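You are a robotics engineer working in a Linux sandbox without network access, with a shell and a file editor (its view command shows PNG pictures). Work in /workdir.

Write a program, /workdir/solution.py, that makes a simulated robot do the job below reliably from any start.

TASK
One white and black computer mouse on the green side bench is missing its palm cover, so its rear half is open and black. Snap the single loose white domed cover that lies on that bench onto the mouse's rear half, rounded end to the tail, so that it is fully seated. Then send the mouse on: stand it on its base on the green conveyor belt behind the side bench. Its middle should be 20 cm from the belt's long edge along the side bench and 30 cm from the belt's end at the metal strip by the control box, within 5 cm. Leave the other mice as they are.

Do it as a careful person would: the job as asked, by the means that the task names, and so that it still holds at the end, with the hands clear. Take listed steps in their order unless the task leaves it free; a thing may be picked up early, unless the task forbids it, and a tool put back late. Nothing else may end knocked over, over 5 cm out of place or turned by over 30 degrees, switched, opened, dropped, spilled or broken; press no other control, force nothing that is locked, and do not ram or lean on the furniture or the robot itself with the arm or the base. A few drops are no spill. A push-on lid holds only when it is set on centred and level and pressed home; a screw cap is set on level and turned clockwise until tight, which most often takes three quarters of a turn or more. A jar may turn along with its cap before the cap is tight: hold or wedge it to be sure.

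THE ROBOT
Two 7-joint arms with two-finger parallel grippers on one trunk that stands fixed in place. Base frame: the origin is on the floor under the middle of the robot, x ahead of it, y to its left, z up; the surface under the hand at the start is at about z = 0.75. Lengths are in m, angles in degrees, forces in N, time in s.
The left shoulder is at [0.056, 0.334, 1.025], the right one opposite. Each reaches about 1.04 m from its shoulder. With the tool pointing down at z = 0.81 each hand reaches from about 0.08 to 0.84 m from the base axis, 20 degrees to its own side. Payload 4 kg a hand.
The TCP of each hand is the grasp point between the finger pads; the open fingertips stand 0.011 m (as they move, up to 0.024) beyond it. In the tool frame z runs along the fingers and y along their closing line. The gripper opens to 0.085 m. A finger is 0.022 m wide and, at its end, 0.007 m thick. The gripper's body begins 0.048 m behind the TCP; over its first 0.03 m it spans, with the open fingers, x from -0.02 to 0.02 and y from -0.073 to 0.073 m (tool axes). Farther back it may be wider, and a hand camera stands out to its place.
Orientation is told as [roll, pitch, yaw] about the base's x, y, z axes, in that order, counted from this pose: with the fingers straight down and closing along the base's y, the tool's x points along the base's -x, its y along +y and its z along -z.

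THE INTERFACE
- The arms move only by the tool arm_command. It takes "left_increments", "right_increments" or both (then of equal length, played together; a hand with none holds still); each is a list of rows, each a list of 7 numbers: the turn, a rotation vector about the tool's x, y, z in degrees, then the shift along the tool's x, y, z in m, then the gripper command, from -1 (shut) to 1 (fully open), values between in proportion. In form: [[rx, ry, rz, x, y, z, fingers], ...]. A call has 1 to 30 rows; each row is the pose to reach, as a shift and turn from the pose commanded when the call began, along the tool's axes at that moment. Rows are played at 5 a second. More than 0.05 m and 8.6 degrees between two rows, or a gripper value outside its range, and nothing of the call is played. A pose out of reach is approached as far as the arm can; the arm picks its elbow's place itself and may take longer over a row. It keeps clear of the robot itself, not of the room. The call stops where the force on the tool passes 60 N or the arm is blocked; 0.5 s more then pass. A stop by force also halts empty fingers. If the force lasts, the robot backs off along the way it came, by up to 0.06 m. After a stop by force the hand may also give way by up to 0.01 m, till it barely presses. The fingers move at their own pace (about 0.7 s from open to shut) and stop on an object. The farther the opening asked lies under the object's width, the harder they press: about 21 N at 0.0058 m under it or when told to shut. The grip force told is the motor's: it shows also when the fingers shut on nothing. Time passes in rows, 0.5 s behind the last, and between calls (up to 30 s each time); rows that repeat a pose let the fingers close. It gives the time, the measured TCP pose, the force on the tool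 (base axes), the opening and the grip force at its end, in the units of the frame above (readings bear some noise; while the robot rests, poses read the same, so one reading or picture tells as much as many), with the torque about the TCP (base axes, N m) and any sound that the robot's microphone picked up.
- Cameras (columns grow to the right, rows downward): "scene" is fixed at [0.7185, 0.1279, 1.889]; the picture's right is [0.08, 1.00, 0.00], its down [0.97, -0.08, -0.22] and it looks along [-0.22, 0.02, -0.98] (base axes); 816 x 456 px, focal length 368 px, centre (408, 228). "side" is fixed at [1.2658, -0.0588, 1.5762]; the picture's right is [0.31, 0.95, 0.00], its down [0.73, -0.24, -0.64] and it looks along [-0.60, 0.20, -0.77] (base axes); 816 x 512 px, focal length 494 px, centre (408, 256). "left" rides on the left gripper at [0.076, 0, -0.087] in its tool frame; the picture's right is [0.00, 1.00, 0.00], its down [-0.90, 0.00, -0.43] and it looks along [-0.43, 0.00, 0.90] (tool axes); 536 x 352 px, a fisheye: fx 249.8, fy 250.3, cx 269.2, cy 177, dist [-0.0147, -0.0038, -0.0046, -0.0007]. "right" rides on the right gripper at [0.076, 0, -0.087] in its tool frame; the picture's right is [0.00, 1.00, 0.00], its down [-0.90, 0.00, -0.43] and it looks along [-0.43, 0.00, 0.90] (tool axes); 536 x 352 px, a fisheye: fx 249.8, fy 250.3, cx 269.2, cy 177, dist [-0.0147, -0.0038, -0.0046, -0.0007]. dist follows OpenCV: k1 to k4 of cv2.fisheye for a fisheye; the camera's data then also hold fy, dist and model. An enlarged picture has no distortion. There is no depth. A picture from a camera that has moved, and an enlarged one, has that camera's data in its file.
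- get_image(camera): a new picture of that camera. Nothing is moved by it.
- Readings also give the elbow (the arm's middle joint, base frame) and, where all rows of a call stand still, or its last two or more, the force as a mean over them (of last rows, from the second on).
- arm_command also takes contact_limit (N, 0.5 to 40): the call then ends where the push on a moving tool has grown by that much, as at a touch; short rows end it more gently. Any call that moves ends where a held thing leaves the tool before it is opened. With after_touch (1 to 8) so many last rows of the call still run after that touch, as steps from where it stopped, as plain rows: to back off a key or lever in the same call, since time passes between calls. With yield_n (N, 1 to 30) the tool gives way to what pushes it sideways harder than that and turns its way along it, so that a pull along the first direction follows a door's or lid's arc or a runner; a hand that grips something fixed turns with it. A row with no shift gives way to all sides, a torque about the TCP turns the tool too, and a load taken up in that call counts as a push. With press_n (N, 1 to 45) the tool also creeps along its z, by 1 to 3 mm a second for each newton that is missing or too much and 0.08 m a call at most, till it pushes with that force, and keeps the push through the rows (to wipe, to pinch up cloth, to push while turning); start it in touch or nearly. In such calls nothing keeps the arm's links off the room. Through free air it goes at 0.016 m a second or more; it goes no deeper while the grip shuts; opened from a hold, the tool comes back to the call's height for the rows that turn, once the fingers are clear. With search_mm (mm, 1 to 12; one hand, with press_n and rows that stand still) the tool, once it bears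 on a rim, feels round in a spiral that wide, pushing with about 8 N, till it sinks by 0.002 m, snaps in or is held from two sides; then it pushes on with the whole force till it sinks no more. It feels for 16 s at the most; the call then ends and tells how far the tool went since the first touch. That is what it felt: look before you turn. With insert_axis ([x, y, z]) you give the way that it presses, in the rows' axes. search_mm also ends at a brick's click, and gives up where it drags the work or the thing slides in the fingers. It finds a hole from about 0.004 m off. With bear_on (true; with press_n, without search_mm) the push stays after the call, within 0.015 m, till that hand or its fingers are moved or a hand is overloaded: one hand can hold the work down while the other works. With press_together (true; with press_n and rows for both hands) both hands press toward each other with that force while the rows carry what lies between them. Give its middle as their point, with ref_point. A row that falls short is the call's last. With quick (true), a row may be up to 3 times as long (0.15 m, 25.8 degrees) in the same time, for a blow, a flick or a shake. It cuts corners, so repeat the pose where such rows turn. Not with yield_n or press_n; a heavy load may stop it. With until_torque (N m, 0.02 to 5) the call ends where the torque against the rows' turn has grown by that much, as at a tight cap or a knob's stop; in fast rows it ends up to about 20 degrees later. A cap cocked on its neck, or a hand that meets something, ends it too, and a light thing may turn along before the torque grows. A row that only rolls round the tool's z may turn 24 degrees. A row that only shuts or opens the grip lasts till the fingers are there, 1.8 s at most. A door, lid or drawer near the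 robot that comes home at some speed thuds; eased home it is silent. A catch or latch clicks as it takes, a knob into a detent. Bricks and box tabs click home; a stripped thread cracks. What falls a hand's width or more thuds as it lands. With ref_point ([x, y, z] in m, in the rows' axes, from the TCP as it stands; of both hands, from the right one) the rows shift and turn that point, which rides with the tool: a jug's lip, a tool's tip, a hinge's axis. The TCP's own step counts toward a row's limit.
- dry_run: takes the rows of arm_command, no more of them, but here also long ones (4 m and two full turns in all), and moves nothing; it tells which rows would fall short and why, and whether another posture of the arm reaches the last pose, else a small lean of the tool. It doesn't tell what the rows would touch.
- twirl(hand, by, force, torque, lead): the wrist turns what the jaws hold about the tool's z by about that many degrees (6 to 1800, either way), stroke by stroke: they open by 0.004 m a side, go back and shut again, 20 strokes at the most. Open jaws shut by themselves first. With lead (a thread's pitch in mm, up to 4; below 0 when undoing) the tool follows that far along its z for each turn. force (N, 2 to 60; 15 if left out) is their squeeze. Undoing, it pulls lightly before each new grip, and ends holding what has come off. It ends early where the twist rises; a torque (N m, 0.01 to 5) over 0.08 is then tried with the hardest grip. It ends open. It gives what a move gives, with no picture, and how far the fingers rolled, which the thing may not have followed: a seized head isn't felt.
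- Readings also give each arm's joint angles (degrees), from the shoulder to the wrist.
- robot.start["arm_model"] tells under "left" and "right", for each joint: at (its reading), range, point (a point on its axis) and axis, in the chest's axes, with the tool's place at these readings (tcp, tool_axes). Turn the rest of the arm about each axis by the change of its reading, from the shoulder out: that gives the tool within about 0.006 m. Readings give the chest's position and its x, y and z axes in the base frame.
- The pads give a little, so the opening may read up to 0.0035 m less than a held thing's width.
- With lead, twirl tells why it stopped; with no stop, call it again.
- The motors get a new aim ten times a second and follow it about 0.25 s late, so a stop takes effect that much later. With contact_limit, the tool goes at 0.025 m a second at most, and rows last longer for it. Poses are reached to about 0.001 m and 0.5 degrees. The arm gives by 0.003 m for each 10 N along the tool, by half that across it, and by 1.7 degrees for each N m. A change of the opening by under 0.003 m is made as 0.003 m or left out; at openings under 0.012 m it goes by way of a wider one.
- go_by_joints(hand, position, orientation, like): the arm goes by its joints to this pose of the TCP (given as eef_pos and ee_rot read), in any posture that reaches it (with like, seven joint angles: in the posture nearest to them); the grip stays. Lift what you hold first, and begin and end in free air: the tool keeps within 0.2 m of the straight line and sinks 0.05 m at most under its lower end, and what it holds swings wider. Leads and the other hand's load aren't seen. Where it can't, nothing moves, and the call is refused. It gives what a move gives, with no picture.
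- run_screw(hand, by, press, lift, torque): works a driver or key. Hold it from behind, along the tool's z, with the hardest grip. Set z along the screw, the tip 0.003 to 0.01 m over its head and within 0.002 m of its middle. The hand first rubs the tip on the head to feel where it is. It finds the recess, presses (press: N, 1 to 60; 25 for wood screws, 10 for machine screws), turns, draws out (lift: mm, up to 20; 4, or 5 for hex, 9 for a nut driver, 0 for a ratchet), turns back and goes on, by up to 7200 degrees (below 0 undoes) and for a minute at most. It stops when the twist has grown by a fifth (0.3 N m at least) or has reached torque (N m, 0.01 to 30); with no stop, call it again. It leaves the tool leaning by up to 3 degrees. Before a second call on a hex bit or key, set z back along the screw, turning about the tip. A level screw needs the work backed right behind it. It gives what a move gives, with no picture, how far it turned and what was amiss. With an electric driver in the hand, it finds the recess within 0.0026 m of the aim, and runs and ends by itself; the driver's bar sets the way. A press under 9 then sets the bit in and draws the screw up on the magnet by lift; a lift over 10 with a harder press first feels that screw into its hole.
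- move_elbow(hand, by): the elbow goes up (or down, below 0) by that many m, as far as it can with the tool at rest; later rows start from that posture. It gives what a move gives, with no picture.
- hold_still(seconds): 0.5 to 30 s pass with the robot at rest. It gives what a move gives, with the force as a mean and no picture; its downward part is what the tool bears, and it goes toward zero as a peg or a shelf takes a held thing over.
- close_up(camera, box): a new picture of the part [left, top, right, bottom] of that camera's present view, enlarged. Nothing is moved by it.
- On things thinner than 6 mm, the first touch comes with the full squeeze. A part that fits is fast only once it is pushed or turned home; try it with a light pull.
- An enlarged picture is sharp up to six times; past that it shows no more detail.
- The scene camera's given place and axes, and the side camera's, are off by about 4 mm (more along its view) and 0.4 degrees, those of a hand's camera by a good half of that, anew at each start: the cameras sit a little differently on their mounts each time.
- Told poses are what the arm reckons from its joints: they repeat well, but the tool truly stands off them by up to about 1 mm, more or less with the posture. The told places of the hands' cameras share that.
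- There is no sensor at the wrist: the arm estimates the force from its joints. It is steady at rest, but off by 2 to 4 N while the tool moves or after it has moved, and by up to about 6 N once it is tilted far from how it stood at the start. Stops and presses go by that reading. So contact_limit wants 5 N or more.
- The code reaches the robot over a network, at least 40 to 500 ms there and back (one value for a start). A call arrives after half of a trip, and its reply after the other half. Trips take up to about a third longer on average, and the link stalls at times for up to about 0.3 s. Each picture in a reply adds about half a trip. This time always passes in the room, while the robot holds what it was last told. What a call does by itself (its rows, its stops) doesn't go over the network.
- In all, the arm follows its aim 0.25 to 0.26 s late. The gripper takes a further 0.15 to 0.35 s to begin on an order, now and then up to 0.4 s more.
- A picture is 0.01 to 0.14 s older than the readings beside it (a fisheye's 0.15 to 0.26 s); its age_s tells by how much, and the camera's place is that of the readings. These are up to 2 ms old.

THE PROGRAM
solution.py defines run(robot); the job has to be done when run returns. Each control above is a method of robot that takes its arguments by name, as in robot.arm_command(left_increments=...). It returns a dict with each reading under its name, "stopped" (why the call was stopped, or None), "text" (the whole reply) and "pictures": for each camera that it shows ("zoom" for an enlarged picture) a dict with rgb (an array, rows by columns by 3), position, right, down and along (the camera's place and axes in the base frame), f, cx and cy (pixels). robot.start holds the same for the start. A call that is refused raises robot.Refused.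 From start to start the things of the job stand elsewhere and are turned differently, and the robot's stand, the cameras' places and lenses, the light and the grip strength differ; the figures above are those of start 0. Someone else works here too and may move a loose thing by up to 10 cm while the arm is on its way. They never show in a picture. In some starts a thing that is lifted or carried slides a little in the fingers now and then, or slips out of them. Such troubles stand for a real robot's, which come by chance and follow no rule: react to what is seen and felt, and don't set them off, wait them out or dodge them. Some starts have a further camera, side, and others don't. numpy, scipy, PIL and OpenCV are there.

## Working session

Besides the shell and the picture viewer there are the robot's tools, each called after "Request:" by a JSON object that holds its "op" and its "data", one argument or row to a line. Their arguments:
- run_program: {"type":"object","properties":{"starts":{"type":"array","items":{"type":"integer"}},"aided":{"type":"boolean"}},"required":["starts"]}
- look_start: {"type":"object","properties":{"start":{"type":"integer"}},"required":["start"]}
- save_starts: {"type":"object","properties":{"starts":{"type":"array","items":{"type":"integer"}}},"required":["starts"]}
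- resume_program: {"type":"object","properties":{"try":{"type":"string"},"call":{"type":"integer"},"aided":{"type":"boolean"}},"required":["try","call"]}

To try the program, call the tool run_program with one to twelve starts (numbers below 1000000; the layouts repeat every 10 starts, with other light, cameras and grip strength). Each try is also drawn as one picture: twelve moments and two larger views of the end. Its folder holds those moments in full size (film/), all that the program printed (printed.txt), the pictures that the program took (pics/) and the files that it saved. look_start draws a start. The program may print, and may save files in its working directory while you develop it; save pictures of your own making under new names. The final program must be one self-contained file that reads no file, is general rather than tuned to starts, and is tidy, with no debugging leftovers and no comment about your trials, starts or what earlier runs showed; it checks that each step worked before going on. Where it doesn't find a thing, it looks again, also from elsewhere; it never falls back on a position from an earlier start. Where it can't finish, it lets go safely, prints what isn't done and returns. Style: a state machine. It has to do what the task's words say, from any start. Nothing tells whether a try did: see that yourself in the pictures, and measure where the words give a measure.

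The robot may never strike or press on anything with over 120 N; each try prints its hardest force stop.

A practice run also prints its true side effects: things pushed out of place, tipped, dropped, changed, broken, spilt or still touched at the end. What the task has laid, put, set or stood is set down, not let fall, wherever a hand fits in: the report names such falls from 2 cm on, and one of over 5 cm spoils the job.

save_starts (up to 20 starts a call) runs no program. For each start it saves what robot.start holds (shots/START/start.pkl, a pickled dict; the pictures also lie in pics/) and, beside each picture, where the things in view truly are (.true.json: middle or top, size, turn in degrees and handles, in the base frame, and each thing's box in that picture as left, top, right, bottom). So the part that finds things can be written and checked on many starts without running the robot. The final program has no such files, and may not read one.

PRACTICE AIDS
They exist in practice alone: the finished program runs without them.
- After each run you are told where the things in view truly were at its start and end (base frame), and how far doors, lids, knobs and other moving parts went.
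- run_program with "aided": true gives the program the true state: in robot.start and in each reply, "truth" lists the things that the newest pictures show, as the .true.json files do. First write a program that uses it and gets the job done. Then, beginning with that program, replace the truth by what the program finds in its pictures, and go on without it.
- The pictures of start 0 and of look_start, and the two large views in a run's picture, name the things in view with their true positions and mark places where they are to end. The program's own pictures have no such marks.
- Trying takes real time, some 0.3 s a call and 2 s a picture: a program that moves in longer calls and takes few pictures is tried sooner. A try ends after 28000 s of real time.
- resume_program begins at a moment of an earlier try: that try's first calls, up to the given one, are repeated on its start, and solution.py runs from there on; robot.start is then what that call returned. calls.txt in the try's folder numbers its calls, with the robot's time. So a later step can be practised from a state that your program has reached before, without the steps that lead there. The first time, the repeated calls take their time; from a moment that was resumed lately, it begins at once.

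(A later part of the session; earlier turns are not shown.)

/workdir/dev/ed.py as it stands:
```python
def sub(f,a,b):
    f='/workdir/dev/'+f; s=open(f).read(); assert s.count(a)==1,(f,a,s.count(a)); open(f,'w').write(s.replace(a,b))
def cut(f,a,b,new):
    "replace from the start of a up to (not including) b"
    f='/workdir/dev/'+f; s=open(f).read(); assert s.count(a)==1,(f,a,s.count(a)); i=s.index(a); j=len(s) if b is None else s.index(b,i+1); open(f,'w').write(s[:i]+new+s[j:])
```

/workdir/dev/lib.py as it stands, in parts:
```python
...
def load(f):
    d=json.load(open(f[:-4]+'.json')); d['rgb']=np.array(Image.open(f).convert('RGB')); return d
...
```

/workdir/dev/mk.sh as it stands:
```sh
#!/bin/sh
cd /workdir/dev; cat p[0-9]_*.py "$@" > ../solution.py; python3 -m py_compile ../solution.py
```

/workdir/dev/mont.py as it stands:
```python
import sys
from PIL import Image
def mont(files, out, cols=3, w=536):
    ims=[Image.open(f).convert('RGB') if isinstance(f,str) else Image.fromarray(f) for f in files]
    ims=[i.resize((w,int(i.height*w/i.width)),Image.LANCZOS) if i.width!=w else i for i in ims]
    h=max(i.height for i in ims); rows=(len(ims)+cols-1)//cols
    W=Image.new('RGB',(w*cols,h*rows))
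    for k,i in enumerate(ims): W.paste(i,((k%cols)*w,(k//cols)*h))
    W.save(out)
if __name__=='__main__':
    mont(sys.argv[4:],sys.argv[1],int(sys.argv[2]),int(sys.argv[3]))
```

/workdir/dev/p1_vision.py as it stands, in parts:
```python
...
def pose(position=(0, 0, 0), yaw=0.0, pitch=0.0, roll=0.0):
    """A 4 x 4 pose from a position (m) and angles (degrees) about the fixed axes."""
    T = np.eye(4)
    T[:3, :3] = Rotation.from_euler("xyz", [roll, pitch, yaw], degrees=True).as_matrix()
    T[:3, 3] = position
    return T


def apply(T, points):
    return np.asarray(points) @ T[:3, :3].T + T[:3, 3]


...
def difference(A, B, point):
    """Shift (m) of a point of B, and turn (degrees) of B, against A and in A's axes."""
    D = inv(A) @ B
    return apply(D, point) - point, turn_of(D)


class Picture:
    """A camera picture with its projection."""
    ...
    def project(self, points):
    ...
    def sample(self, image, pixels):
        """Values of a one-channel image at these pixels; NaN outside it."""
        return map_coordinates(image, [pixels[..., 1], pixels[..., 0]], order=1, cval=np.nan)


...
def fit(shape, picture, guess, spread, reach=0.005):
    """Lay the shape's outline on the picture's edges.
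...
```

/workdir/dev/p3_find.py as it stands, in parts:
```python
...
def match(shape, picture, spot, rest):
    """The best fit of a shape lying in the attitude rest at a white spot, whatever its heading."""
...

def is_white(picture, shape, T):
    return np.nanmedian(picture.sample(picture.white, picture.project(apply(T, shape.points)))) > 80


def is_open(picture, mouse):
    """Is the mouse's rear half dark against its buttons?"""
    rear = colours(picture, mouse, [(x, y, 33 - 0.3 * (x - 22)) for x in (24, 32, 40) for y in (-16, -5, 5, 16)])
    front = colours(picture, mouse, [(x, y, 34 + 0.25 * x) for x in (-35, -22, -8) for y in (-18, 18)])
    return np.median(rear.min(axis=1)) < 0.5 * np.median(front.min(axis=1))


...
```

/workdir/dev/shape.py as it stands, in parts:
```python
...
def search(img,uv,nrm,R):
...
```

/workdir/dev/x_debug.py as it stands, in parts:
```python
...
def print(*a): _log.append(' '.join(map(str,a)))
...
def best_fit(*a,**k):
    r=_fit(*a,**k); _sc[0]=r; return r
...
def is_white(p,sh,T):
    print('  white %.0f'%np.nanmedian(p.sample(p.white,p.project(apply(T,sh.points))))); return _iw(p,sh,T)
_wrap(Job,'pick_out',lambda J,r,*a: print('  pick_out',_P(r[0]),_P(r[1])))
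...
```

View /tmp/m.png

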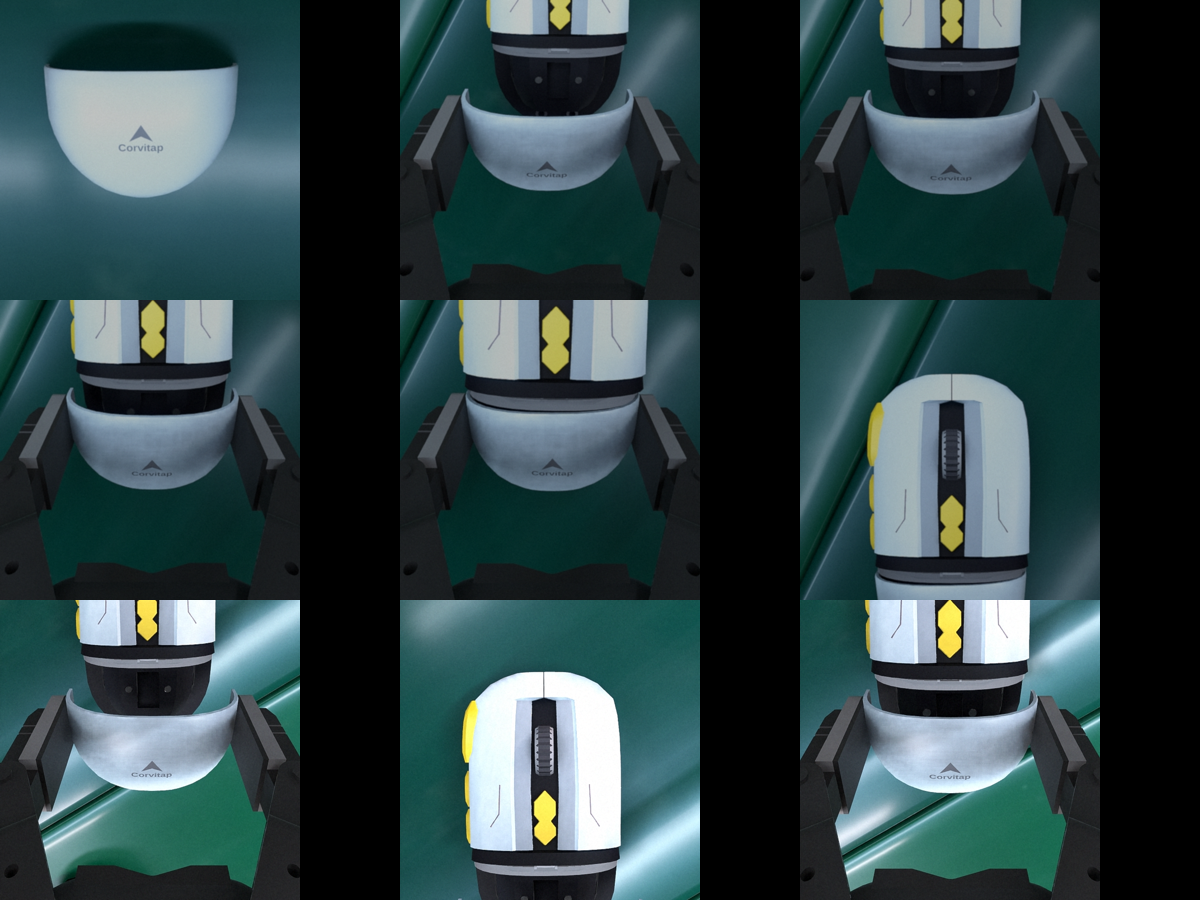

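```bash
cd /workdir && cat dev/lib.py | head -40; python3 - <<'E'
import sys,glob,re,json,numpy as np
sys.path.insert(0,'.'); import solution as S
from PIL import Image
from scipy.spatial.transform import Rotation as R
rows=[];blk=[]
for d in sorted(glob.glob('runs/029*')+glob.glob('runs/025*')+glob.glob('runs/019*')):
    try: L=[l for l in open(d+'/log.txt') if l.startswith('  ms ')]
    except FileNotFoundError: continue
    Z=[]
    for f in sorted(glob.glob(d+'/pics/*zoom.json')):
        j=json.load(open(f))
        if j['position'][2]<1.3: Z.append((f,j))
    if len(Z)!=len(L): print('skip',d,len(Z),len(L)); continue
    for l,(f,j) in zip(L,Z):
        m=re.match(r'  ms (\w+) ([\d.]+) \[(.*)\|(.*?)\]',l)
        p=np.array(m[3].split(),float)/1e3; r=np.array(m[4].split(),float)
        T=S.pose(p,*r[::-1]); j['rgb']=np.array(Image.open(f[:-4]+'png').convert('RGB')); P=S.Picture(j)
        sh=S.COVER if m[1]=='cover' else S.NOSE
        w=np.nanmedian(P.sample(P.white,P.project(S.apply(T,sh.points))))
        rows.append((d[5:],m[1],float(m[2]),w,*np.percentile(P.white,[25,50,90,95])))
g=[r for r in rows if r[2]>.6]
print(len(g))
for k,n in((4,25),(5,50),(6,90),(7,95)):
    q=sorted((r[3]/(r[k]+1),r[0],r[1]) for r in g); print(n,[(round(a,2),b,c) for a,b,c in q[:4]])
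print([ (r[0],r[1],r[2],round(r[3]),round(r[6])) for r in rows if r[2]<=.66])
E
```

```text
import os,json,glob,pickle,sys
_d=os.path.dirname(os.path.abspath(__file__))
for _f in sorted(glob.glob(_d+'/p[0-9]_*.py')): exec(compile(open(_f).read(),_f,'exec'))
from PIL import Image
from mont import mont
np.set_printoptions(precision=2,suppress=True,linewidth=170)
def load(f):
    d=json.load(open(f[:-4]+'.json')); d['rgb']=np.array(Image.open(f).convert('RGB')); return d
def draw(pic,*items):
    im=pic.rgb.copy()
    for sh,T in items:
        for u in image_outline(sh,pic,T)[1]: cv2.circle(im,(int(round(u[0])),int(round(u[1]))),1,(255,0,0),-1)
    return im
312
25 [(np.float64(0.88), '025_start31', 'cover'), (np.float64(0.91), '029_start309', 'cover'), (np.float64(1.05), '025_start31', 'cover'), (np.float64(1.06), '025_start31', 'cover')]
50 [(np.float64(0.54), '025_start31', 'cover'), (np.float64(0.55), '029_start309', 'cover'), (np.float64(0.63), '025_start31', 'cover'), (np.float64(0.66), '025_start31', 'cover')]
90 [(np.float64(0.1), '025_start31', 'cover'), (np.float64(0.11), '029_start309', 'cover'), (np.float64(0.13), '025_start31', 'cover'), (np.float64(0.13), '025_start31', 'cover')]
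95 [(np.float64(0.09), '025_start31', 'cover'), (np.float64(0.11), '029_start309', 'cover'), (np.float64(0.11), '025_start31', 'cover'), (np.float64(0.12), '025_start31', 'cover')]
[('025_start31', 'nose', 0.05, 34, 100), ('025_start31', 'nose', 0.0, 25, 201), ('025_start32', 'nose', 0.0, 40, 97), ('025_start32', 'nose', 0.0, 35, 64), ('025_start33', 'cover', 0.08, 79, 96), ('025_start33', 'nose', 0.0, 21, 55), ('025_start33', 'cover', 0.0, 56, 108), ('025_start34', 'nose', 0.0, 25, 108), ('025_start34', 'nose', 0.0, 33, 76), ('025_start35', 'cover', 0.63, 24, 138), ('025_start35', 'nose', 0.0, 41, 156), ('025_start35', 'nose', 0.05, 28, 72), ('025_start36', 'nose', 0.0, 34, 81), ('025_start36', 'nose', 0.0, 27, 195), ('025_start36', 'nose', 0.4, 175, 183)]
```

```bash
cd /workdir && cat > dev/t_white.py <<'E'
import sys,glob,re,json,numpy as np
sys.path.insert(0,'/workdir'); import solution as S
from PIL import Image
rows=[]
for d in sorted(sum([glob.glob('/workdir/runs/'+a+'*') for a in sys.argv[1:]],[])):
    try: L=[l for l in open(d+'/log.txt') if l.startswith('  ms ')]
    except FileNotFoundError: continue
    Z=[]
    for f in sorted(glob.glob(d+'/pics/*zoom.json')):
        j=json.load(open(f))
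        if j['position'][2]<1.3: Z.append((f,j))
    if len(Z)!=len(L): print('skip',d,len(Z),len(L)); continue
    for l,(f,j) in zip(L,Z):
        m=re.match(r'  ms (\w+) ([\d.]+) \[(.*)\|(.*?)\]',l)
        p=np.array(m[3].split(),float)/1e3; r=np.array(m[4].split(),float)
        T=S.pose(p,*r[::-1]); j['rgb']=np.array(Image.open(f[:-4]+'png').convert('RGB')); P=S.Picture(j)
        sh=S.COVER if m[1]=='cover' else S.NOSE
        w=np.nanmedian(P.sample(P.white,P.project(S.apply(T,sh.points))))
        rows.append((w/np.percentile(P.white,90),f[14:],m[1],float(m[2]),round(w),l[:100]))
for r in sorted(r for r in rows if r[3]>.6)[:14]: print('%.2f'%r[0],*r[1:5])
E
python3 dev/t_white.py 029 025 019; grep -v '^  mv' runs/029_start309/log.txt | cut -c1-110 | head -30
```

```text
0.10 025_start31/pics/041_zoom.json cover 0.91 20
0.11 029_start309/pics/034_zoom.json cover 0.85 22
0.13 025_start31/pics/035_zoom.json cover 0.82 24
0.13 025_start31/pics/032_zoom.json cover 0.76 27
0.14 029_start309/pics/047_zoom.json cover 0.84 30
0.14 025_start31/pics/060_zoom.json cover 0.86 30
0.15 025_start31/pics/047_zoom.json cover 0.87 31
0.17 025_start35/pics/046_zoom.json cover 0.77 31
0.17 029_start303/pics/011_zoom.json cover 0.85 35
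0.17 025_start35/pics/020_zoom.json cover 0.79 31
0.17 025_start35/pics/028_zoom.json cover 0.63 24
0.18 025_start35/pics/040_zoom.json cover 0.73 29
0.19 025_start35/pics/036_zoom.json cover 0.75 29
0.22 029_start309/pics/028_zoom.json cover 0.8 40
ST locate_belt
ST survey
  pick_out [457.7 102.7 750.0|0.0 0.0 101.6] [403.7 -78.4 731.0|0.0 -8.6 -0.8]
ST pick_cover
  white 184
  ms cover 0.98 [402.6 -80.1 730.8|-0.0 -8.7 -0.1] d [-1.1 -1.3  0. ]
  white 186
  ms cover 0.85 [403.1 -80.7 730.2|-0.1 -8.9 -0.1] d [ 0.3 -0.5 -0.7]
ST align_cover
  white 161
  ms cover 0.73 [457.8 103.8 783.3|0.1 -5.6 101.5] d [-1.4 -0.5 -1.8]
  white 168
  ms nose 0.85 [458.1 98.1 750.0|-0.1 0.2 101.6] d [-4.5  0.6  0.2]
  white 148
  ms cover 0.69 [458.1 97.6 767.9|-0.1 0.1 101.6] d [-0.1  0.1  0.1]
  white 168
  ms nose 0.87 [458.1 98.0 750.1|-0.2 0.2 101.5] d [-0.   0.1  0.2]
ST set_cover
  white 178
  ms nose 0.86 [457.9 98.1 749.9|-0.1 0.2 101.5] d [ 0.2  0.2 -0. ]
  white 151
  ms cover 0.80 [458.4 98.1 751.3|-0.4 -0.2 101.4] d [-0.   0.  -0.1]
  both True [-0.3 -0.3  1.5] [-0.3 -0.4 -0.1]
ST inspect
  white 159
  ms nose 0.91 [458.0 97.8 749.9|-0.2 0.3 101.4] d [-0.1  0.1  0.1]
  white 164
  ms cover 0.85 [458.4 98.4 751.1|-0.4 -0.5 101.6] d [ 0.2 -0.3  1.7]
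  both True [ 0.2 -0.3  1.7] [-0.2 -0.8  0.2]
ST press_cover
```

```bash
cd /workdir && for n in 028 034 047 033; do cat runs/029_start309/pics/${n}_zoom.json 2>/dev/null| tr -d ' \n' | cut -c1-420; echo; python3 -c "
from PIL import Image;print(Image.open('runs/029_start309/pics/${n}_zoom.png').size)" 2>/dev/null; done; ls runs/029_start309/pics/*zoom.png | xargs -n1 basename | tr '\n' ' '; grep -c '^  ms' runs/029_start309/log.txt; python3 - <<'E'
import glob,json
for f in sorted(glob.glob('/workdir/runs/029_start309/pics/*zoom.json')): print(f[-13:],json.load(open(f))['position'])
E
```

```text
{"position":[0.4605,0.0759,0.8899],"right":[-0.9792,-0.203,-0.0014],"down":[-0.1996,0.9615,0.1891],"along":[-0.0369,0.1854,-0.982],"f":572.6,"cx":273.1,"cy":105.2,"age_s":0.228}

(536, 536)
{"position":[0.4626,0.0634,0.9251],"right":[-0.9802,-0.1981,-0.0014],"down":[-0.1903,0.9394,0.2851],"along":[-0.0551,0.2797,-0.9586],"f":820.8,"cx":270.4,"cy":163.1,"age_s":0.235}

(536, 536)
{"position":[0.4632,0.0635,0.9255],"right":[-0.9807,-0.1955,-0.0021],"down":[-0.1881,0.94,0.2847],"along":[-0.0536,0.2796,-0.9587],"f":825.6,"cx":268.5,"cy":159.0,"age_s":0.22}

(536, 536)
{"position":[0.4627,0.0635,0.9252],"right":[-0.9802,-0.198,-0.0016],"down":[-0.1903,0.9394,0.285],"along":[-0.0549,0.2797,-0.9586],"f":654.7,"cx":271.9,"cy":481.4,"age_s":0.23}

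(536, 536)
005_zoom.png 009_zoom.png 011_zoom.png 019_zoom.png 020_zoom.png 022_zoom.png 023_zoom.png 027_zoom.png 028_zoom.png 033_zoom.png 034_zoom.png 046_zoom.png 047_zoom.png 049_zoom.png 051_zoom.png 066_zoom.png 15
005_zoom.json [1.0969, 0.5593, 1.7051]
009_zoom.json [0.3497, -0.0791, 0.9667]
011_zoom.json [0.3482, -0.082, 0.8941]
019_zoom.json [0.463, 0.0679, 0.919]
020_zoom.json [0.4629, 0.0679, 0.9189]
022_zoom.json [0.4613, 0.0755, 0.906]
023_zoom.json [0.4613, 0.0756, 0.906]
027_zoom.json [0.4605, 0.0759, 0.8899]
028_zoom.json [0.4605, 0.0759, 0.8899]
033_zoom.json [0.4627, 0.0635, 0.9252]
034_zoom.json [0.4626, 0.0634, 0.9251]
046_zoom.json [0.4632, 0.0634, 0.9255]
047_zoom.json [0.4632, 0.0635, 0.9255]
049_zoom.json [0.4645, 0.0537, 0.9769]
051_zoom.json [0.4641, 0.0575, 0.9101]
066_zoom.json [0.8156, 0.0938, 0.9342]
```

```bash
cd /workdir && grep -H -A1 -E "white [0-7]?[0-9]$" runs/*/log.txt | cut -c1-130 | head; cat > dev/t_white.py <<'E'
import sys,glob,re,json,numpy as np
sys.path.insert(0,'/workdir'); import solution as S
from PIL import Image
from multiprocessing import Pool
def ratio(P,sh,T):
    w=np.nanmedian(P.sample(P.white,P.project(S.apply(T,sh.middle+0.6*(sh.points-sh.middle)))))
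    return w/np.percentile(P.white,90),w
def one(d):
    rows=[]
    try: L=[l for l in open(d+'/log.txt') if l.startswith('  ms ')]
    except FileNotFoundError: return rows
    Z=[]
    for f in sorted(glob.glob(d+'/pics/*zoom.json')):
        j=json.load(open(f))
        if j['position'][2]<1.3: Z.append((f,j))
    if len(Z)!=len(L): return rows
    for l,(f,j) in zip(L,Z):
        m=re.match(r'  ms (\w+) ([\d.]+) \[(.*)\|(.*?)\]',l)
        if not m: continue
        p=np.array(m[3].split(),float)/1e3; r=np.array(m[4].split(),float)
        T=S.pose(p,*r[::-1]); j['rgb']=np.array(Image.open(f[:-4]+'png').convert('RGB')); P=S.Picture(j)
        sh=S.COVER if m[1]=='cover' else S.NOSE
        if float(m[2])<.55: continue
        T,sc=S.fit(sh,P,T,(5,5,2,1,1,1))
        rows.append((*ratio(P,sh,T),f[14:],m[1],float(m[2]),round(sc,2)))
    return rows
rows=sum(Pool(4).map(one,sorted(glob.glob('/workdir/runs/0[12]*'))),[])
print(len(rows))
for r in sorted(rows)[:22]: print('%.2f %.0f'%r[:2],*r[2:])
E
time python3 dev/t_white.py
```

```text
812
0.28 45 026_start24/pics/048_zoom.json cover 0.57 0.39
0.59 82 029_start312/pics/032_zoom.json cover 0.8 0.77
0.67 86 029_start312/pics/026_zoom.json cover 0.7 0.7
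0.69 124 025_start35/pics/046_zoom.json cover 0.77 0.0
0.70 122 029_start308/pics/073_zoom.json nose 0.88 0.89
0.70 124 027_start24/pics/134_zoom.json nose 0.85 0.88
0.70 147 012_start7/pics/073_zoom.json nose 0.84 0.83
0.70 120 029_start303/pics/069_zoom.json nose 0.86 0.86
0.70 124 013_start12/pics/030_zoom.json cover 0.79 0.81
0.70 133 014_start104/pics/070_zoom.json nose 0.86 0.81
0.71 125 014_start103/pics/069_zoom.json nose 0.87 0.85
0.71 126 029_start302/pics/029_zoom.json cover 0.78 0.78
0.71 133 020_start108/pics/117_zoom.json nose 0.82 0.82
0.71 113 014_start107/pics/072_zoom.json nose 0.88 0.85
0.71 128 025_start34/pics/105_zoom.json nose 0.86 0.83
0.71 138 024_start23/pics/118_zoom.json nose 0.81 0.86
0.72 162 022_start27/pics/148_zoom.json nose 0.87 0.88
0.72 134 014_start112/pics/030_zoom.json cover 0.9 0.86
0.72 134 012_start4/pics/073_zoom.json nose 0.9 0.91
0.73 140 025_start33/pics/161_zoom.json nose 0.91 0.89
0.73 148 023_start18/pics/118_zoom.json nose 0.85 0.91
0.73 136 029_start304/pics/070_zoom.json nose 0.87 0.83
real	0m15.282s
user	0m26.168s
sys	0m0.721s
```

```bash
cd /workdir && sed -i 's/percentile(P.white,90)/percentile(P.white,98)/; s/\[:22\]/[:8]/' dev/t_white.py && python3 dev/t_white.py; cat > /tmp/t.py <<'E'
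import sys,glob,re,json,numpy as np
sys.path.insert(0,'/workdir'); import solution as S
from PIL import Image
# pictures of an open mouse taken in 'inspect'/'seek_cover'
for d in sorted(glob.glob('/workdir/runs/02[0-8]*')):
    try: L=open(d+'/log.txt').read().split('\n')
    except FileNotFoundError: continue
    Z=[(f,json.load(open(f))) for f in sorted(glob.glob(d+'/pics/*zoom.json'))]; Z=[z for z in Z if z[1]['position'][2]<1.3]
    ms=[];st=''
    for l in L:
        if l.startswith('ST'): st=l[3:]
        if l.startswith('  ms '): ms.append((st,l))
    if len(ms)!=len(Z): continue
    for (st,l),(f,j) in zip(ms,Z):
        m=re.match(r'  ms (\w+) ([\d.]+) \[(.*)\|(.*?)\]',l)
        if st in('inspect','seek_cover') and m[1]=='cover' and float(m[2])<.7:
            p=np.array(m[3].split(),float)/1e3; r=np.array(m[4].split(),float)
            T=S.pose(p,*r[::-1]); j['rgb']=np.array(Image.open(f[:-4]+'png').convert('RGB')); P=S.Picture(j); sh=S.COVER
            w=np.nanmedian(P.sample(P.white,P.project(S.apply(T,sh.middle+0.6*(sh.points-sh.middle)))))
            print(f[14:],st,m[2],round(w),np.percentile(P.white,[90,98]).round())
E
python3 /tmp/t.py
```

```text
812
0.21 45 026_start24/pics/048_zoom.json cover 0.57 0.39
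0.47 82 029_start312/pics/032_zoom.json cover 0.8 0.77
0.49 86 029_start312/pics/026_zoom.json cover 0.7 0.7
0.51 81 029_start312/pics/023_zoom.json cover 0.75 0.76
0.52 91 029_start312/pics/020_zoom.json cover 0.8 0.73
0.53 125 014_start103/pics/069_zoom.json nose 0.87 0.85
0.54 122 029_start308/pics/073_zoom.json nose 0.88 0.89
0.55 136 029_start304/pics/070_zoom.json nose 0.87 0.83
022_start27/pics/084_zoom.json inspect 0.51 221 [220. 229.]
023_start18/pics/054_zoom.json inspect 0.47 162 [170. 182.]
025_start33/pics/085_zoom.json seek_cover 0.00 50 [108. 152.]
026_start24/pics/047_zoom.json inspect 0.46 45 [170. 221.]
026_start24/pics/048_zoom.json seek_cover 0.57 46 [161. 218.]
026_start24/pics/102_zoom.json inspect 0.47 47 [175. 227.]
026_start24/pics/103_zoom.json seek_cover 0.53 47 [162. 220.]
026_start24/pics/124_zoom.json inspect 0.51 43 [162. 210.]
026_start24/pics/125_zoom.json seek_cover 0.53 47 [164. 223.]
026_start24/pics/146_zoom.json inspect 0.48 47 [174. 226.]
026_start24/pics/147_zoom.json seek_cover 0.52 45 [156. 213.]
026_start24/pics/168_zoom.json inspect 0.46 49 [181. 235.]
026_start24/pics/169_zoom.json seek_cover 0.53 47 [163. 222.]
026_start24/pics/189_zoom.json inspect 0.50 47 [173. 226.]
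026_start24/pics/190_zoom.json seek_cover 0.48 45 [146. 201.]
026_start24/pics/209_zoom.json inspect 0.47 43 [165. 214.]
026_start24/pics/210_zoom.json seek_cover 0.50 43 [154. 210.]
```

```bash
cd /workdir && python3 - <<'E'
import sys; sys.path.insert(0,'dev')
from ed import sub,cut
cut('p3_find.py','def is_white','def is_open','''def is_white(picture, shape, T):
    """Is the inside of the shape light, against the lightest parts of the picture?"""
    inside = picture.project(apply(T, shape.middle + 0.6 * (shape.points - shape.middle)))
    return np.nanmedian(picture.sample(picture.white, inside)) > 0.32 * np.percentile(picture.white, 98)


''')
sub('x_debug.py',"print('  white %.0f'%np.nanmedian(p.sample(p.white,p.project(apply(T,sh.points)))))","print('  white %.2f'%(np.nanmedian(p.sample(p.white,p.project(apply(T,sh.middle+.6*(sh.points-sh.middle)))))/np.percentile(p.white,98)))")
E
grep -n "[<>] *[0-9][0-9]" dev/p[0-9]_*.py | cut -c1-150; cat dev/t_find.py
```

```text
dev/p1_vision.py:165:        if found.sum() < 12:
dev/p3_find.py:51:    peaks = np.argwhere((spots == maximum_filter(spots, 11)) & (spots > 10))
dev/p4_arm.py:74:        if abs(spin) > 25:
dev/p4_arm.py:106:        if norm(self.tool[:2, 3] - target[:2, 3]) > 0.04 or abs(wrap(heading(target) - heading(self.tool))) > 25:
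dev/p5_job.py:174:            if thing is None or lean(thing @ grasp) > 50:
dev/p5_job.py:289:            if not arm.can_turn_to(seat) or lean(seat) > 30:
dev/p5_job.py:384:        toward_tail = abs(arm.roll(self.mouse)) < 90
from lib import *
import time
from multiprocessing import Pool
def truth(i):
    T={}
    for j in range(i%10,59,10):
        for f in glob.glob(f'../shots/{j}/pics/*.true.json'):
            for o in json.load(open(f))['things']:
                p=o.get('centre',o.get('top'))
                if o['name']=='conveyor belt' or p[0]<0.6: T[o['name']]=(np.array(p),o.get('yaw'))
    return T
def check(pic,T):
    b=T['conveyor belt'][0]-[.25,.4,0]; out=''
    mice,cov=find_things(pic,b[:2]+[-.3,-.1],b[:2]+[.1,.5])
    for P in mice:
        if P[0,3]-b[0]>.06: continue
        e=norm(P[:2,3]-T['finished mouse'][0][:2])*1e3; a=wrap(heading(P)-90-T['finished mouse'][1])
        out+=('m' if e<20 and abs(a)<12 else f'M!({e:.0f},{a:.0f})')+('' if is_open(pic,P) else '(closed)')
    for P in cov:
        if P[0,3]-b[0]>.06: continue
        e=norm(apply(P,COVER.middle)[:2]-T['white palm cover'][0][:2])*1e3; a=wrap(heading(P))
        out+=('c' if e<20 and abs(a)<12 and not is_upturned(P) else f'C!({e:.0f},{a:.0f},{int(is_upturned(P))})')
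    return out or '-'
def one(i):
    s=pickle.load(open(f'../shots/{i}/start.pkl','rb')); T=truth(i)
    return f'{i}:'+'/'.join(check(Picture(s['pictures'][c]),T) for c in ('scene','side','left','right') if c in s['pictures'])
def two(d):
    i=int(d.split('start')[1]); T=truth(i); fs=sorted(glob.glob(d+'/pics/*zoom.png'))[:2]
    return f'{i}:'+'/'.join(check(Picture(load(f)),T) for f in fs)
if __name__=='__main__':
    with Pool(2) as p:
        print('  '.join(p.map(one,range(59))))
        print('  '.join(p.map(two,sorted(glob.glob('../runs/01[49]_*')))))
```

```bash
cd /workdir && dev/mk.sh && cat > dev/t_hand.py <<'E'
import sys,glob,re,json,numpy as np,cv2
sys.path.insert(0,'/workdir'); import solution as S
from PIL import Image
from multiprocessing import Pool
def one(d):
    rng=np.random.default_rng(1)
    L=open(d+'/log.txt').read().split('\n')
    Z=[(f,json.load(open(f))) for f in sorted(glob.glob(d+'/pics/*zoom.json'))]; Z=[z for z in Z if z[1]['position'][2]<1.3]
    ms=[];st=''
    for l in L:
        if l.startswith('ST'): st=l[3:]
        if l.startswith('  ms '): ms.append((st,l))
    if len(ms)!=len(Z): return []
    out=[]
    for (st,l),(f,j) in zip(ms,Z):
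        m=re.match(r'  ms (\w+) ([\d.]+) \[(.*)\|(.*?)\]',l)
        if st in('align_cover','set_cover') and m[1]=='cover':
            p=np.array(m[3].split(),float)/1e3; r=np.array(m[4].split(),float)
            T=S.pose(p,*r[::-1]); rgb=np.array(Image.open(f[:-4]+'png').convert('RGB')); j['rgb']=rgb; P=S.Picture(j); sh=S.COVER
            T,s0=S.best_fit(sh,P,[T],(5,5,3,2,2,2))
            j['rgb']=np.clip(cv2.GaussianBlur(rgb*0.65,(0,0),1.2)+rng.normal(0,3,rgb.shape),0,255).astype(np.uint8)
            T1,s1=S.best_fit(sh,S.Picture(j),[T],S.IN_HAND)
            e1=np.linalg.norm(S.difference(T,T1,sh.middle)[0])*1e3
            wrong=[]
            for pit,dx,dz in((25,0,0),(-25,0,0),(40,0,0),(-40,0,0),(0,.018,0),(0,-.018,0)):
                c=S.pose((0.027,0,0.015))
                G=T@c@S.pose((dx,0,dz),pitch=pit)@np.linalg.inv(c)
                T2,s2=S.best_fit(sh,P,[G],S.IN_HAND); sft,tn=S.difference(T,T2,sh.middle)
                wrong.append((s2,np.linalg.norm(sft)*1e3,np.linalg.norm(tn)))
            out.append((f[14:],s0,s1,e1,wrong))
    return out
R=sum(Pool(4).map(one,sorted(glob.glob('/workdir/runs/029*'))),[])
print(len(R)); print('clean',np.sort([r[1] for r in R])[:8].round(2))
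for r in sorted(R,key=lambda r:r[2])[:8]: print(r[0],'%.2f %.2f err %.1f'%r[1:4])
print('max err',max(r[3] for r in R))
W=[w for r in R for w in r[4]]; bad=[w for w in W if w[1]>2 or w[2]>4]
print(len(W),len(bad),np.array(sorted(bad)[::-1][:15]).round(2).tolist())
E
time python3 dev/t_hand.py
```

```text
42
clean [0.69 0.72 0.73 0.74 0.75 0.75 0.75 0.76]
029_start309/pics/019_zoom.json 0.72 0.63 err 0.3
029_start309/pics/028_zoom.json 0.82 0.63 err 0.2
029_start312/pics/023_zoom.json 0.75 0.64 err 0.1
029_start312/pics/026_zoom.json 0.73 0.64 err 0.3
029_start309/pics/022_zoom.json 0.69 0.64 err 0.3
029_start308/pics/023_zoom.json 0.76 0.65 err 0.4
029_start306/pics/024_zoom.json 0.77 0.66 err 0.1
029_start308/pics/020_zoom.json 0.74 0.66 err 0.3
max err 0.601234043251496
252 209 [[0.75, 5.3, 5.32], [0.72, 5.27, 5.36], [0.71, 6.06, 5.46], [0.7, 6.25, 4.93], [0.7, 5.25, 4.75], [0.7, 6.02, 5.06], [0.7, 4.83, 6.48], [0.66, 4.7, 6.55], [0.66, 5.35, 5.81], [0.66, 7.4, 5.65], [0.66, 6.31, 5.92], [0.65, 7.67, 5.46], [0.63, 4.54, 5.26], [0.6, 4.96, 5.95], [0.56, 26.26, 31.34]]
real	0m20.093s
user	0m36.050s
sys	0m0.260s
```

```bash
cd /workdir && python3 - <<'E'
import glob,re,collections
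R=collections.defaultdict(list)
for d in sorted(glob.glob('runs/0[12]*')):
    try: L=open(d+'/log.txt').read()
    except FileNotFoundError: continue
    c=re.search(r'ms cover 0\.[7-9]\d \[(\S+) (\S+) 73',L); n=re.search(r'ms nose 0\.[7-9]\d \[(\S+) (\S+) ',L)
    s=int(d.split('start')[1])
    if c and n: R[s%10].append('%d:c%.0f,%.0f m%.0f,%.0f'%(s,*map(float,c.groups()+n.groups())))
for k in sorted(R): print(' | '.join(R[k]))
E
```

```text
0:c404,-31 m475,126 | 110:c404,-30 m477,127 | 0:c470,-112 m475,126 | 310:c406,-30 m476,128
101:c404,-132 m469,37 | 111:c407,-132 m468,38 | 21:c405,-131 m468,37 | 31:c408,-130 m465,37 | 301:c404,-130 m470,37 | 311:c404,-131 m469,37
12:c404,-78 m530,83 | 102:c405,-81 m531,86 | 112:c405,-81 m531,85 | 32:c404,-80 m530,83 | 302:c402,-78 m531,82 | 312:c406,-81 m529,86
103:c405,-80 m536,54 | 23:c404,-79 m536,55 | 33:c432,-89 m537,52 | 303:c406,-80 m536,53
4:c404,-32 m505,142 | 104:c402,-32 m504,143 | 34:c403,-29 m504,145 | 24:c476,-88 m508,140 | 304:c405,-29 m507,143
5:c454,-82 m567,66 | 15:c456,-79 m564,64 | 105:c456,-78 m564,63 | 25:c456,-79 m563,64 | 35:c456,-81 m565,65 | 305:c456,-81 m565,65
6:c454,-131 m567,3 | 106:c455,-132 m567,2 | 36:c450,-129 m568,-2 | 306:c458,-126 m562,-0
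107:c407,-81 m473,47 | 307:c400,-80 m469,54
8:c410,-81 m483,92 | 308:c402,-81 m485,98
9:c407,-79 m456,101 | 109:c408,-84 m460,103 | 309:c403,-80 m458,98
```

```bash
cd /workdir && dev/mk.sh && tail -5 solution.py && grep -n "open(\|truth\|print(" solution.py && md5sum solution.py && cp solution.py dev/v4_clean.py
```

```text
        return None


def run(robot):
    Job(robot).run()
349:def is_open(picture, mouse):
605:            print(f"Not done: {undone if self.seated else 'the cover is not seated and ' + undone} ({reason}).")
607:            print("Done: the cover is seated and the mouse stands on the belt.")
654:        return self.from_corner(mouse)[0] < OVERHANG and (near or is_open(picture, mouse))
772:            print(f"The hand could not be taken away: {reason}")
1cdcef2afe2b945a72a74424fae25770  solution.py
```

Request:
{"op": "run_program", "data": {
  "starts": [4100,5211,6322,7433,8544,9655,10766,21877,32988,43099,654320,765437]
}}

```text
start 4100: the program ran to its end; ended at 108 s after 59 calls; force stops 0; side effects: none; picture: runs/030_start4100/film.png
truly, at the start (base frame, m): finished mouse middle [0.476, 0.127, 0.769], turned 75.0 degrees; conveyor belt top [0.83, 0.25, 0.753], turned -90.0 degrees; left mouse button middle [0.658, -0.024, 0.78], turned to -0.0 degrees (shut 0.0, open 1.0); white palm cover middle [0.44, -0.03, 0.762], turned -90.0 degrees; bag of light guides middle [0.455, 0.501, 0.798], turned -90.0 degrees; scroll wheel middle [0.655, -0.004, 0.777], turned to -0.0 degrees (shut 0.0, open 360.0); yellow speed button middle [0.679, -0.011, 0.787], slid to -0.0 (shut 0.0, open 0.001); frosted light guide middle [0.615, -0.215, 0.757], turned -81.0 degrees; right mouse button middle [0.668, 0.011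, 0.78], turned to -0.0 degrees (shut 0.0, open 1.0); frosted light guide middle [0.63, -0.238, 0.759], turned 0.0 degrees; finished mouse middle [0.688, -0.013, 0.772], turned -105.0 degrees; frosted light guide middle [0.643, -0.225, 0.752], turned -157.0 degrees; frosted light guide middle [0.645, -0.239, 0.758], turned -134.0 degrees; frosted light guide middle [0.648, -0.251, 0.76], turned -110.0 degrees; frosted light guide middle [0.655, -0.264, 0.77], turned -179.0 degrees; white palm cover middle [0.726, -0.023, 0.777], turned -105.0 degrees
truly, at the end (base frame, m): finished mouse middle [0.782, 0.152, 0.772], turned 75.0 degrees; conveyor belt top [0.83, 0.25, 0.753], turned -90.0 degrees; bag of light guides middle [0.455, 0.501, 0.798], turned -90.0 degrees; left mouse button middle [0.653, 0.545, 0.78], turned to -0.0 degrees (shut 0.0, open 1.0); scroll wheel middle [0.648, 0.565, 0.777], turned to -0.0 degrees (shut 0.0, open 360.0); yellow speed button middle [0.673, 0.56, 0.787], slid to -0.0 (shut 0.0, open 0.001); right mouse button middle [0.66, 0.581, 0.78], turned to -0.0 degrees (shut 0.0, open 1.0); loose-covered mouse middle [0.682, 0.558, 0.772], turned -101.0 degrees; left mouse button middle [0.653, 0.639, 0.78], turned to -0.0 degrees (shut 0.0, open 1.0); yellow thumb button middle [0.664, 0.623, 0.775], slid to -0.0 (shut 0.0, open 0.001); white palm cover middle [0.72, 0.551, 0.777], turned -101.0 degrees; scroll wheel middle [0.65, 0.659, 0.777], turned to -0.0 degrees (shut 0.0, open 360.0); yellow speed button middle [0.674, 0.653, 0.787], slid to -0.0 (shut 0.0, open 0.001); frosted light guide middle [0.655, -0.264, 0.77], turned -179.0 degrees; frosted light guide middle [0.656, -0.268, 0.761], turned -111.0 degrees; frosted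 light guide middle [0.67, -0.274, 0.762], turned -8.0 degrees
truly, parts that move: left mouse button turns from 0 (shut) to 1 (open) degrees: -0 at the start, -0 to -0 on the way, -0 at the end; scroll wheel turns from 0 (shut) to 360 (open) degrees: -0 at the start, -0 to -0 on the way, -0 at the end; yellow speed button slides from 0 (shut) to 1 (open) mm: -0 at the start, -0 to -0 on the way, -0 at the end; right mouse button turns from 0 (shut) to 1 (open) degrees: -0 at the start, -0 to -0 on the way, -0 at the end; left mouse button turns from 0 (shut) to 1 (open) degrees: -0 at the start, -0 to -0 on the way, -0 at the end; scroll wheel turns from 0 (shut) to 360 (open) degrees: -0 at the start, -0 to -0 on the way, -0 at the end; yellow thumb button slides from 0 (shut) to 1 (open) mm: -0 at the start, -0 to -0 on the way, -0 at the end; left mouse button turns from 0 (shut) to 1 (open) degrees: -0 at the start, -0 to -0 on the way, -0 at the end
Done: the cover is seated and the mouse stands on the belt.

start 5211: the program ran to its end; ended at 95 s after 60 calls; force stops 0; side effects: none; picture: runs/030_start5211/film.png
truly, at the start (base frame, m): finished mouse middle [0.469, 0.036, 0.769], turned 98.0 degrees; conveyor belt top [0.83, 0.15, 0.753], turned -90.0 degrees; bag of light guides middle [0.455, 0.4, 0.798], turned -90.0 degrees; yellow thumb button middle [0.476, 0.068, 0.772], slid to -0.0 (shut 0.0, open 0.001); left mouse button middle [0.492, 0.058, 0.777], turned to -0.0 degrees (shut 0.0, open 1.0); yellow speed button middle [0.478, 0.037, 0.784], slid to -0.0 (shut 0.0, open 0.001); scroll wheel middle [0.503, 0.041, 0.774], turned to -0.0 degrees (shut 0.0, open 360.0); yellow thumb button middle [0.664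, 0.43, 0.775], slid to -0.0 (shut 0.0, open 0.001); left mouse button middle [0.653, 0.445, 0.78], turned to -0.0 degrees (shut 0.0, open 1.0); frosted light guide middle [0.458, 0.034, 0.778], turned 98.0 degrees; right mouse button middle [0.497, 0.022, 0.777], turned to -0.0 degrees (shut 0.0, open 1.0); white palm cover middle [0.44, -0.13, 0.762], turned -90.0 degrees; yellow speed button middle [0.673, 0.46, 0.787], slid to -0.0 (shut 0.0, open 0.001); scroll wheel middle [0.649, 0.464, 0.777], turned to -0.0 degrees (shut 0.0, open 360.0); frosted light guide middle [0.615, -0.315, 0.757], turned -81.0 degrees; right mouse button middle [0.66, 0.481, 0.78], turned to -0.0 degrees (shut 0.0, open 1.0)
truly, at the end (base frame, m): finished mouse middle [0.783, 0.059, 0.772], turned 69.0 degrees; conveyor belt top [0.83, 0.15, 0.753], turned -90.0 degrees; bag of light guides middle [0.455, 0.4, 0.798], turned -90.0 degrees; scroll wheel middle [0.649, 0.464, 0.777], turned to -0.0 degrees (shut 0.0, open 360.0); left mouse button middle [0.653, 0.445, 0.78], turned to -0.0 degrees (shut 0.0, open 1.0); right mouse button middle [0.66, 0.481, 0.78], turned to -0.0 degrees (shut 0.0, open 1.0); yellow speed button middle [0.673, 0.46, 0.787], slid to -0.0 (shut 0.0, open 0.001); yellow thumb button middle [0.664, 0.43, 0.775], slid to -0.0 (shut 0.0, open 0.001); left mouse button middle [0.654, 0.539, 0.78], turned to -0.0 degrees (shut 0.0, open 1.0); yellow thumb button middle [0.664, 0.523, 0.775], slid to -0.0 (shut 0.0, open 0.001); scroll wheel middle [0.65, 0.559, 0.777], turned to -0.0 degrees (shut 0.0, open 360.0); yellow speed button middle [0.674, 0.553, 0.787], slid to -0.0 (shut 0.0, open 0.001); frosted light guide middle [0.655, -0.364, 0.77],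 turned -180.0 degrees; frosted light guide middle [0.63, -0.338, 0.759], turned 0.0 degrees; loose-covered mouse middle [0.682, 0.458, 0.772], turned -101.0 degrees; right mouse button middle [0.662, 0.574, 0.78], turned to -0.0 degrees (shut 0.0, open 1.0)
truly, parts that move: yellow thumb button slides from 0 (shut) to 1 (open) mm: -0 at the start, -0 to -0 on the way, -0 at the end; left mouse button turns from 0 (shut) to 1 (open) degrees: -0 at the start, -0 to -0 on the way, -0 at the end; yellow speed button slides from 0 (shut) to 1 (open) mm: -0 at the start, -0 to -0 on the way, -0 at the end; scroll wheel turns from 0 (shut) to 360 (open) degrees: -0 at the start, -0 to -0 on the way, -0 at the end; left mouse button turns from 0 (shut) to 1 (open) degrees: -0 at the start, -0 to -0 on the way, -0 at the end; right mouse button turns from 0 (shut) to 1 (open) degrees: -0 at the start, -0 to -0 on the way, -0 at the end; scroll wheel turns from 0 (shut) to 360 (open) degrees: -0 at the start, -0 to -0 on the way, -0 at the end; right mouse button turns from 0 (shut) to 1 (open) degrees: -0 at the start, -0 to -0 on the way, -0 at the end
Done: the cover is seated and the mouse stands on the belt.

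start 6322: the program ran to its end; ended at 92 s after 58 calls; force stops 0; side effects: none; picture: runs/030_start6322/film.png
truly, at the start (base frame, m): finished mouse middle [0.53, 0.085, 0.769], turned 31.0 degrees; conveyor belt top [0.83, 0.2, 0.753], turned -90.0 degrees; frosted light guide middle [0.615, -0.265, 0.757], turned -81.0 degrees; white palm cover middle [0.44, -0.08, 0.762], turned -90.0 degrees; frosted light guide middle [0.524, 0.094, 0.778], turned 31.0 degrees; frosted light guide middle [0.63, -0.288, 0.759], turned 0.0 degrees; yellow speed button middle [0.535, 0.077, 0.784], slid to -0.0 (shut 0.0, open 0.001); frosted light guide middle [0.643, -0.275, 0.752], turned -157.0 degrees; frosted light guide middle [0.645, -0.289, 0.758], turned -134.0 degrees; frosted light guide middle [0.655, -0.314, 0.77], turned -180.0 degrees; frosted light guide middle [0.648, -0.301, 0.76], turned -110.0 degrees; left mouse button middle [0.559, 0.072, 0.777], turned to -0.0 degrees (shut 0.0, open 1.0); left mouse button middle [0.658, -0.074, 0.78], turned to -0.0 degrees (shut 0.0, open 1.0); frosted light guide middle [0.67, -0.302, 0.767], turned 52.0 degrees; frosted light guide middle [0.656, -0.318, 0.761], turned -111.0 degrees; right mouse button middle [0.528, 0.053, 0.777], turned to -0.0 degrees (shut 0.0, open 1.0)
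truly, at the end (base frame, m): finished mouse middle [0.777, 0.1, 0.772], turned 73.0 degrees; conveyor belt top [0.83, 0.2, 0.753], turned -90.0 degrees; bag of light guides middle [0.455, 0.45, 0.798], turned -90.0 degrees; left mouse button middle [0.653, 0.495, 0.78], turned to -0.0 degrees (shut 0.0, open 1.0); scroll wheel middle [0.649, 0.514, 0.777], turned to -0.0 degrees (shut 0.0, open 360.0); yellow thumb button middle [0.664, 0.48, 0.775], slid to -0.0 (shut 0.0, open 0.001); right mouse button middle [0.66, 0.531, 0.78], turned to -0.0 degrees (shut 0.0, open 1.0); left mouse button middle [0.654, 0.589, 0.78], turned to -0.0 degrees (shut 0.0, open 1.0); loose-covered mouse middle [0.682, 0.508, 0.772], turned -101.0 degrees; yellow thumb button middle [0.664, 0.573, 0.775], slid to -0.0 (shut 0.0, open 0.001); scroll wheel middle [0.65, 0.609, 0.777], turned to -0.0 degrees (shut 0.0, open 360.0); yellow speed button middle [0.674, 0.603, 0.787], slid to -0.0 (shut 0.0, open 0.001); frosted light guide middle [0.655, -0.314, 0.77], turned -180.0 degrees; white palm cover middle [0.72, 0.501, 0.777], turned -101.0 degrees; frosted light guide middle [0.656, -0.318, 0.761], turned -111.0 degrees; frosted light guide middle [0.63, -0.288, 0.759], turned 0.0 degrees
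truly, parts that move: yellow speed button slides from 0 (shut) to 1 (open) mm: -0 at the start, -0 to -0 on the way, -0 at the end; left mouse button turns from 0 (shut) to 1 (open) degrees: -0 at the start, -0 to -0 on the way, -0 at the end; left mouse button turns from 0 (shut) to 1 (open) degrees: -0 at the start, -0 to -0 on the way, -0 at the end; right mouse button turns from 0 (shut) to 1 (open) degrees: -0 at the start, -0 to -0 on the way, -0 at the end; left mouse button turns from 0 (shut) to 1 (open) degrees: -0 at the start, -0 to -0 on the way, -0 at the end; scroll wheel turns from 0 (shut) to 360 (open) degrees: -0 at the start, -0 to -0 on the way, -0 at the end; yellow thumb button slides from 0 (shut) to 1 (open) mm: -0 at the start, -0 to -0 on the way, -0 at the end; scroll wheel turns from 0 (shut) to 360 (open) degrees: -0 at the start, -0 to -0 on the way, -0 at the end
Done: the cover is seated and the mouse stands on the belt.

start 7433: the program ran to its end; ended at 113 s after 62 calls; force stops 0; side effects: none; picture: runs/030_start7433/film.png
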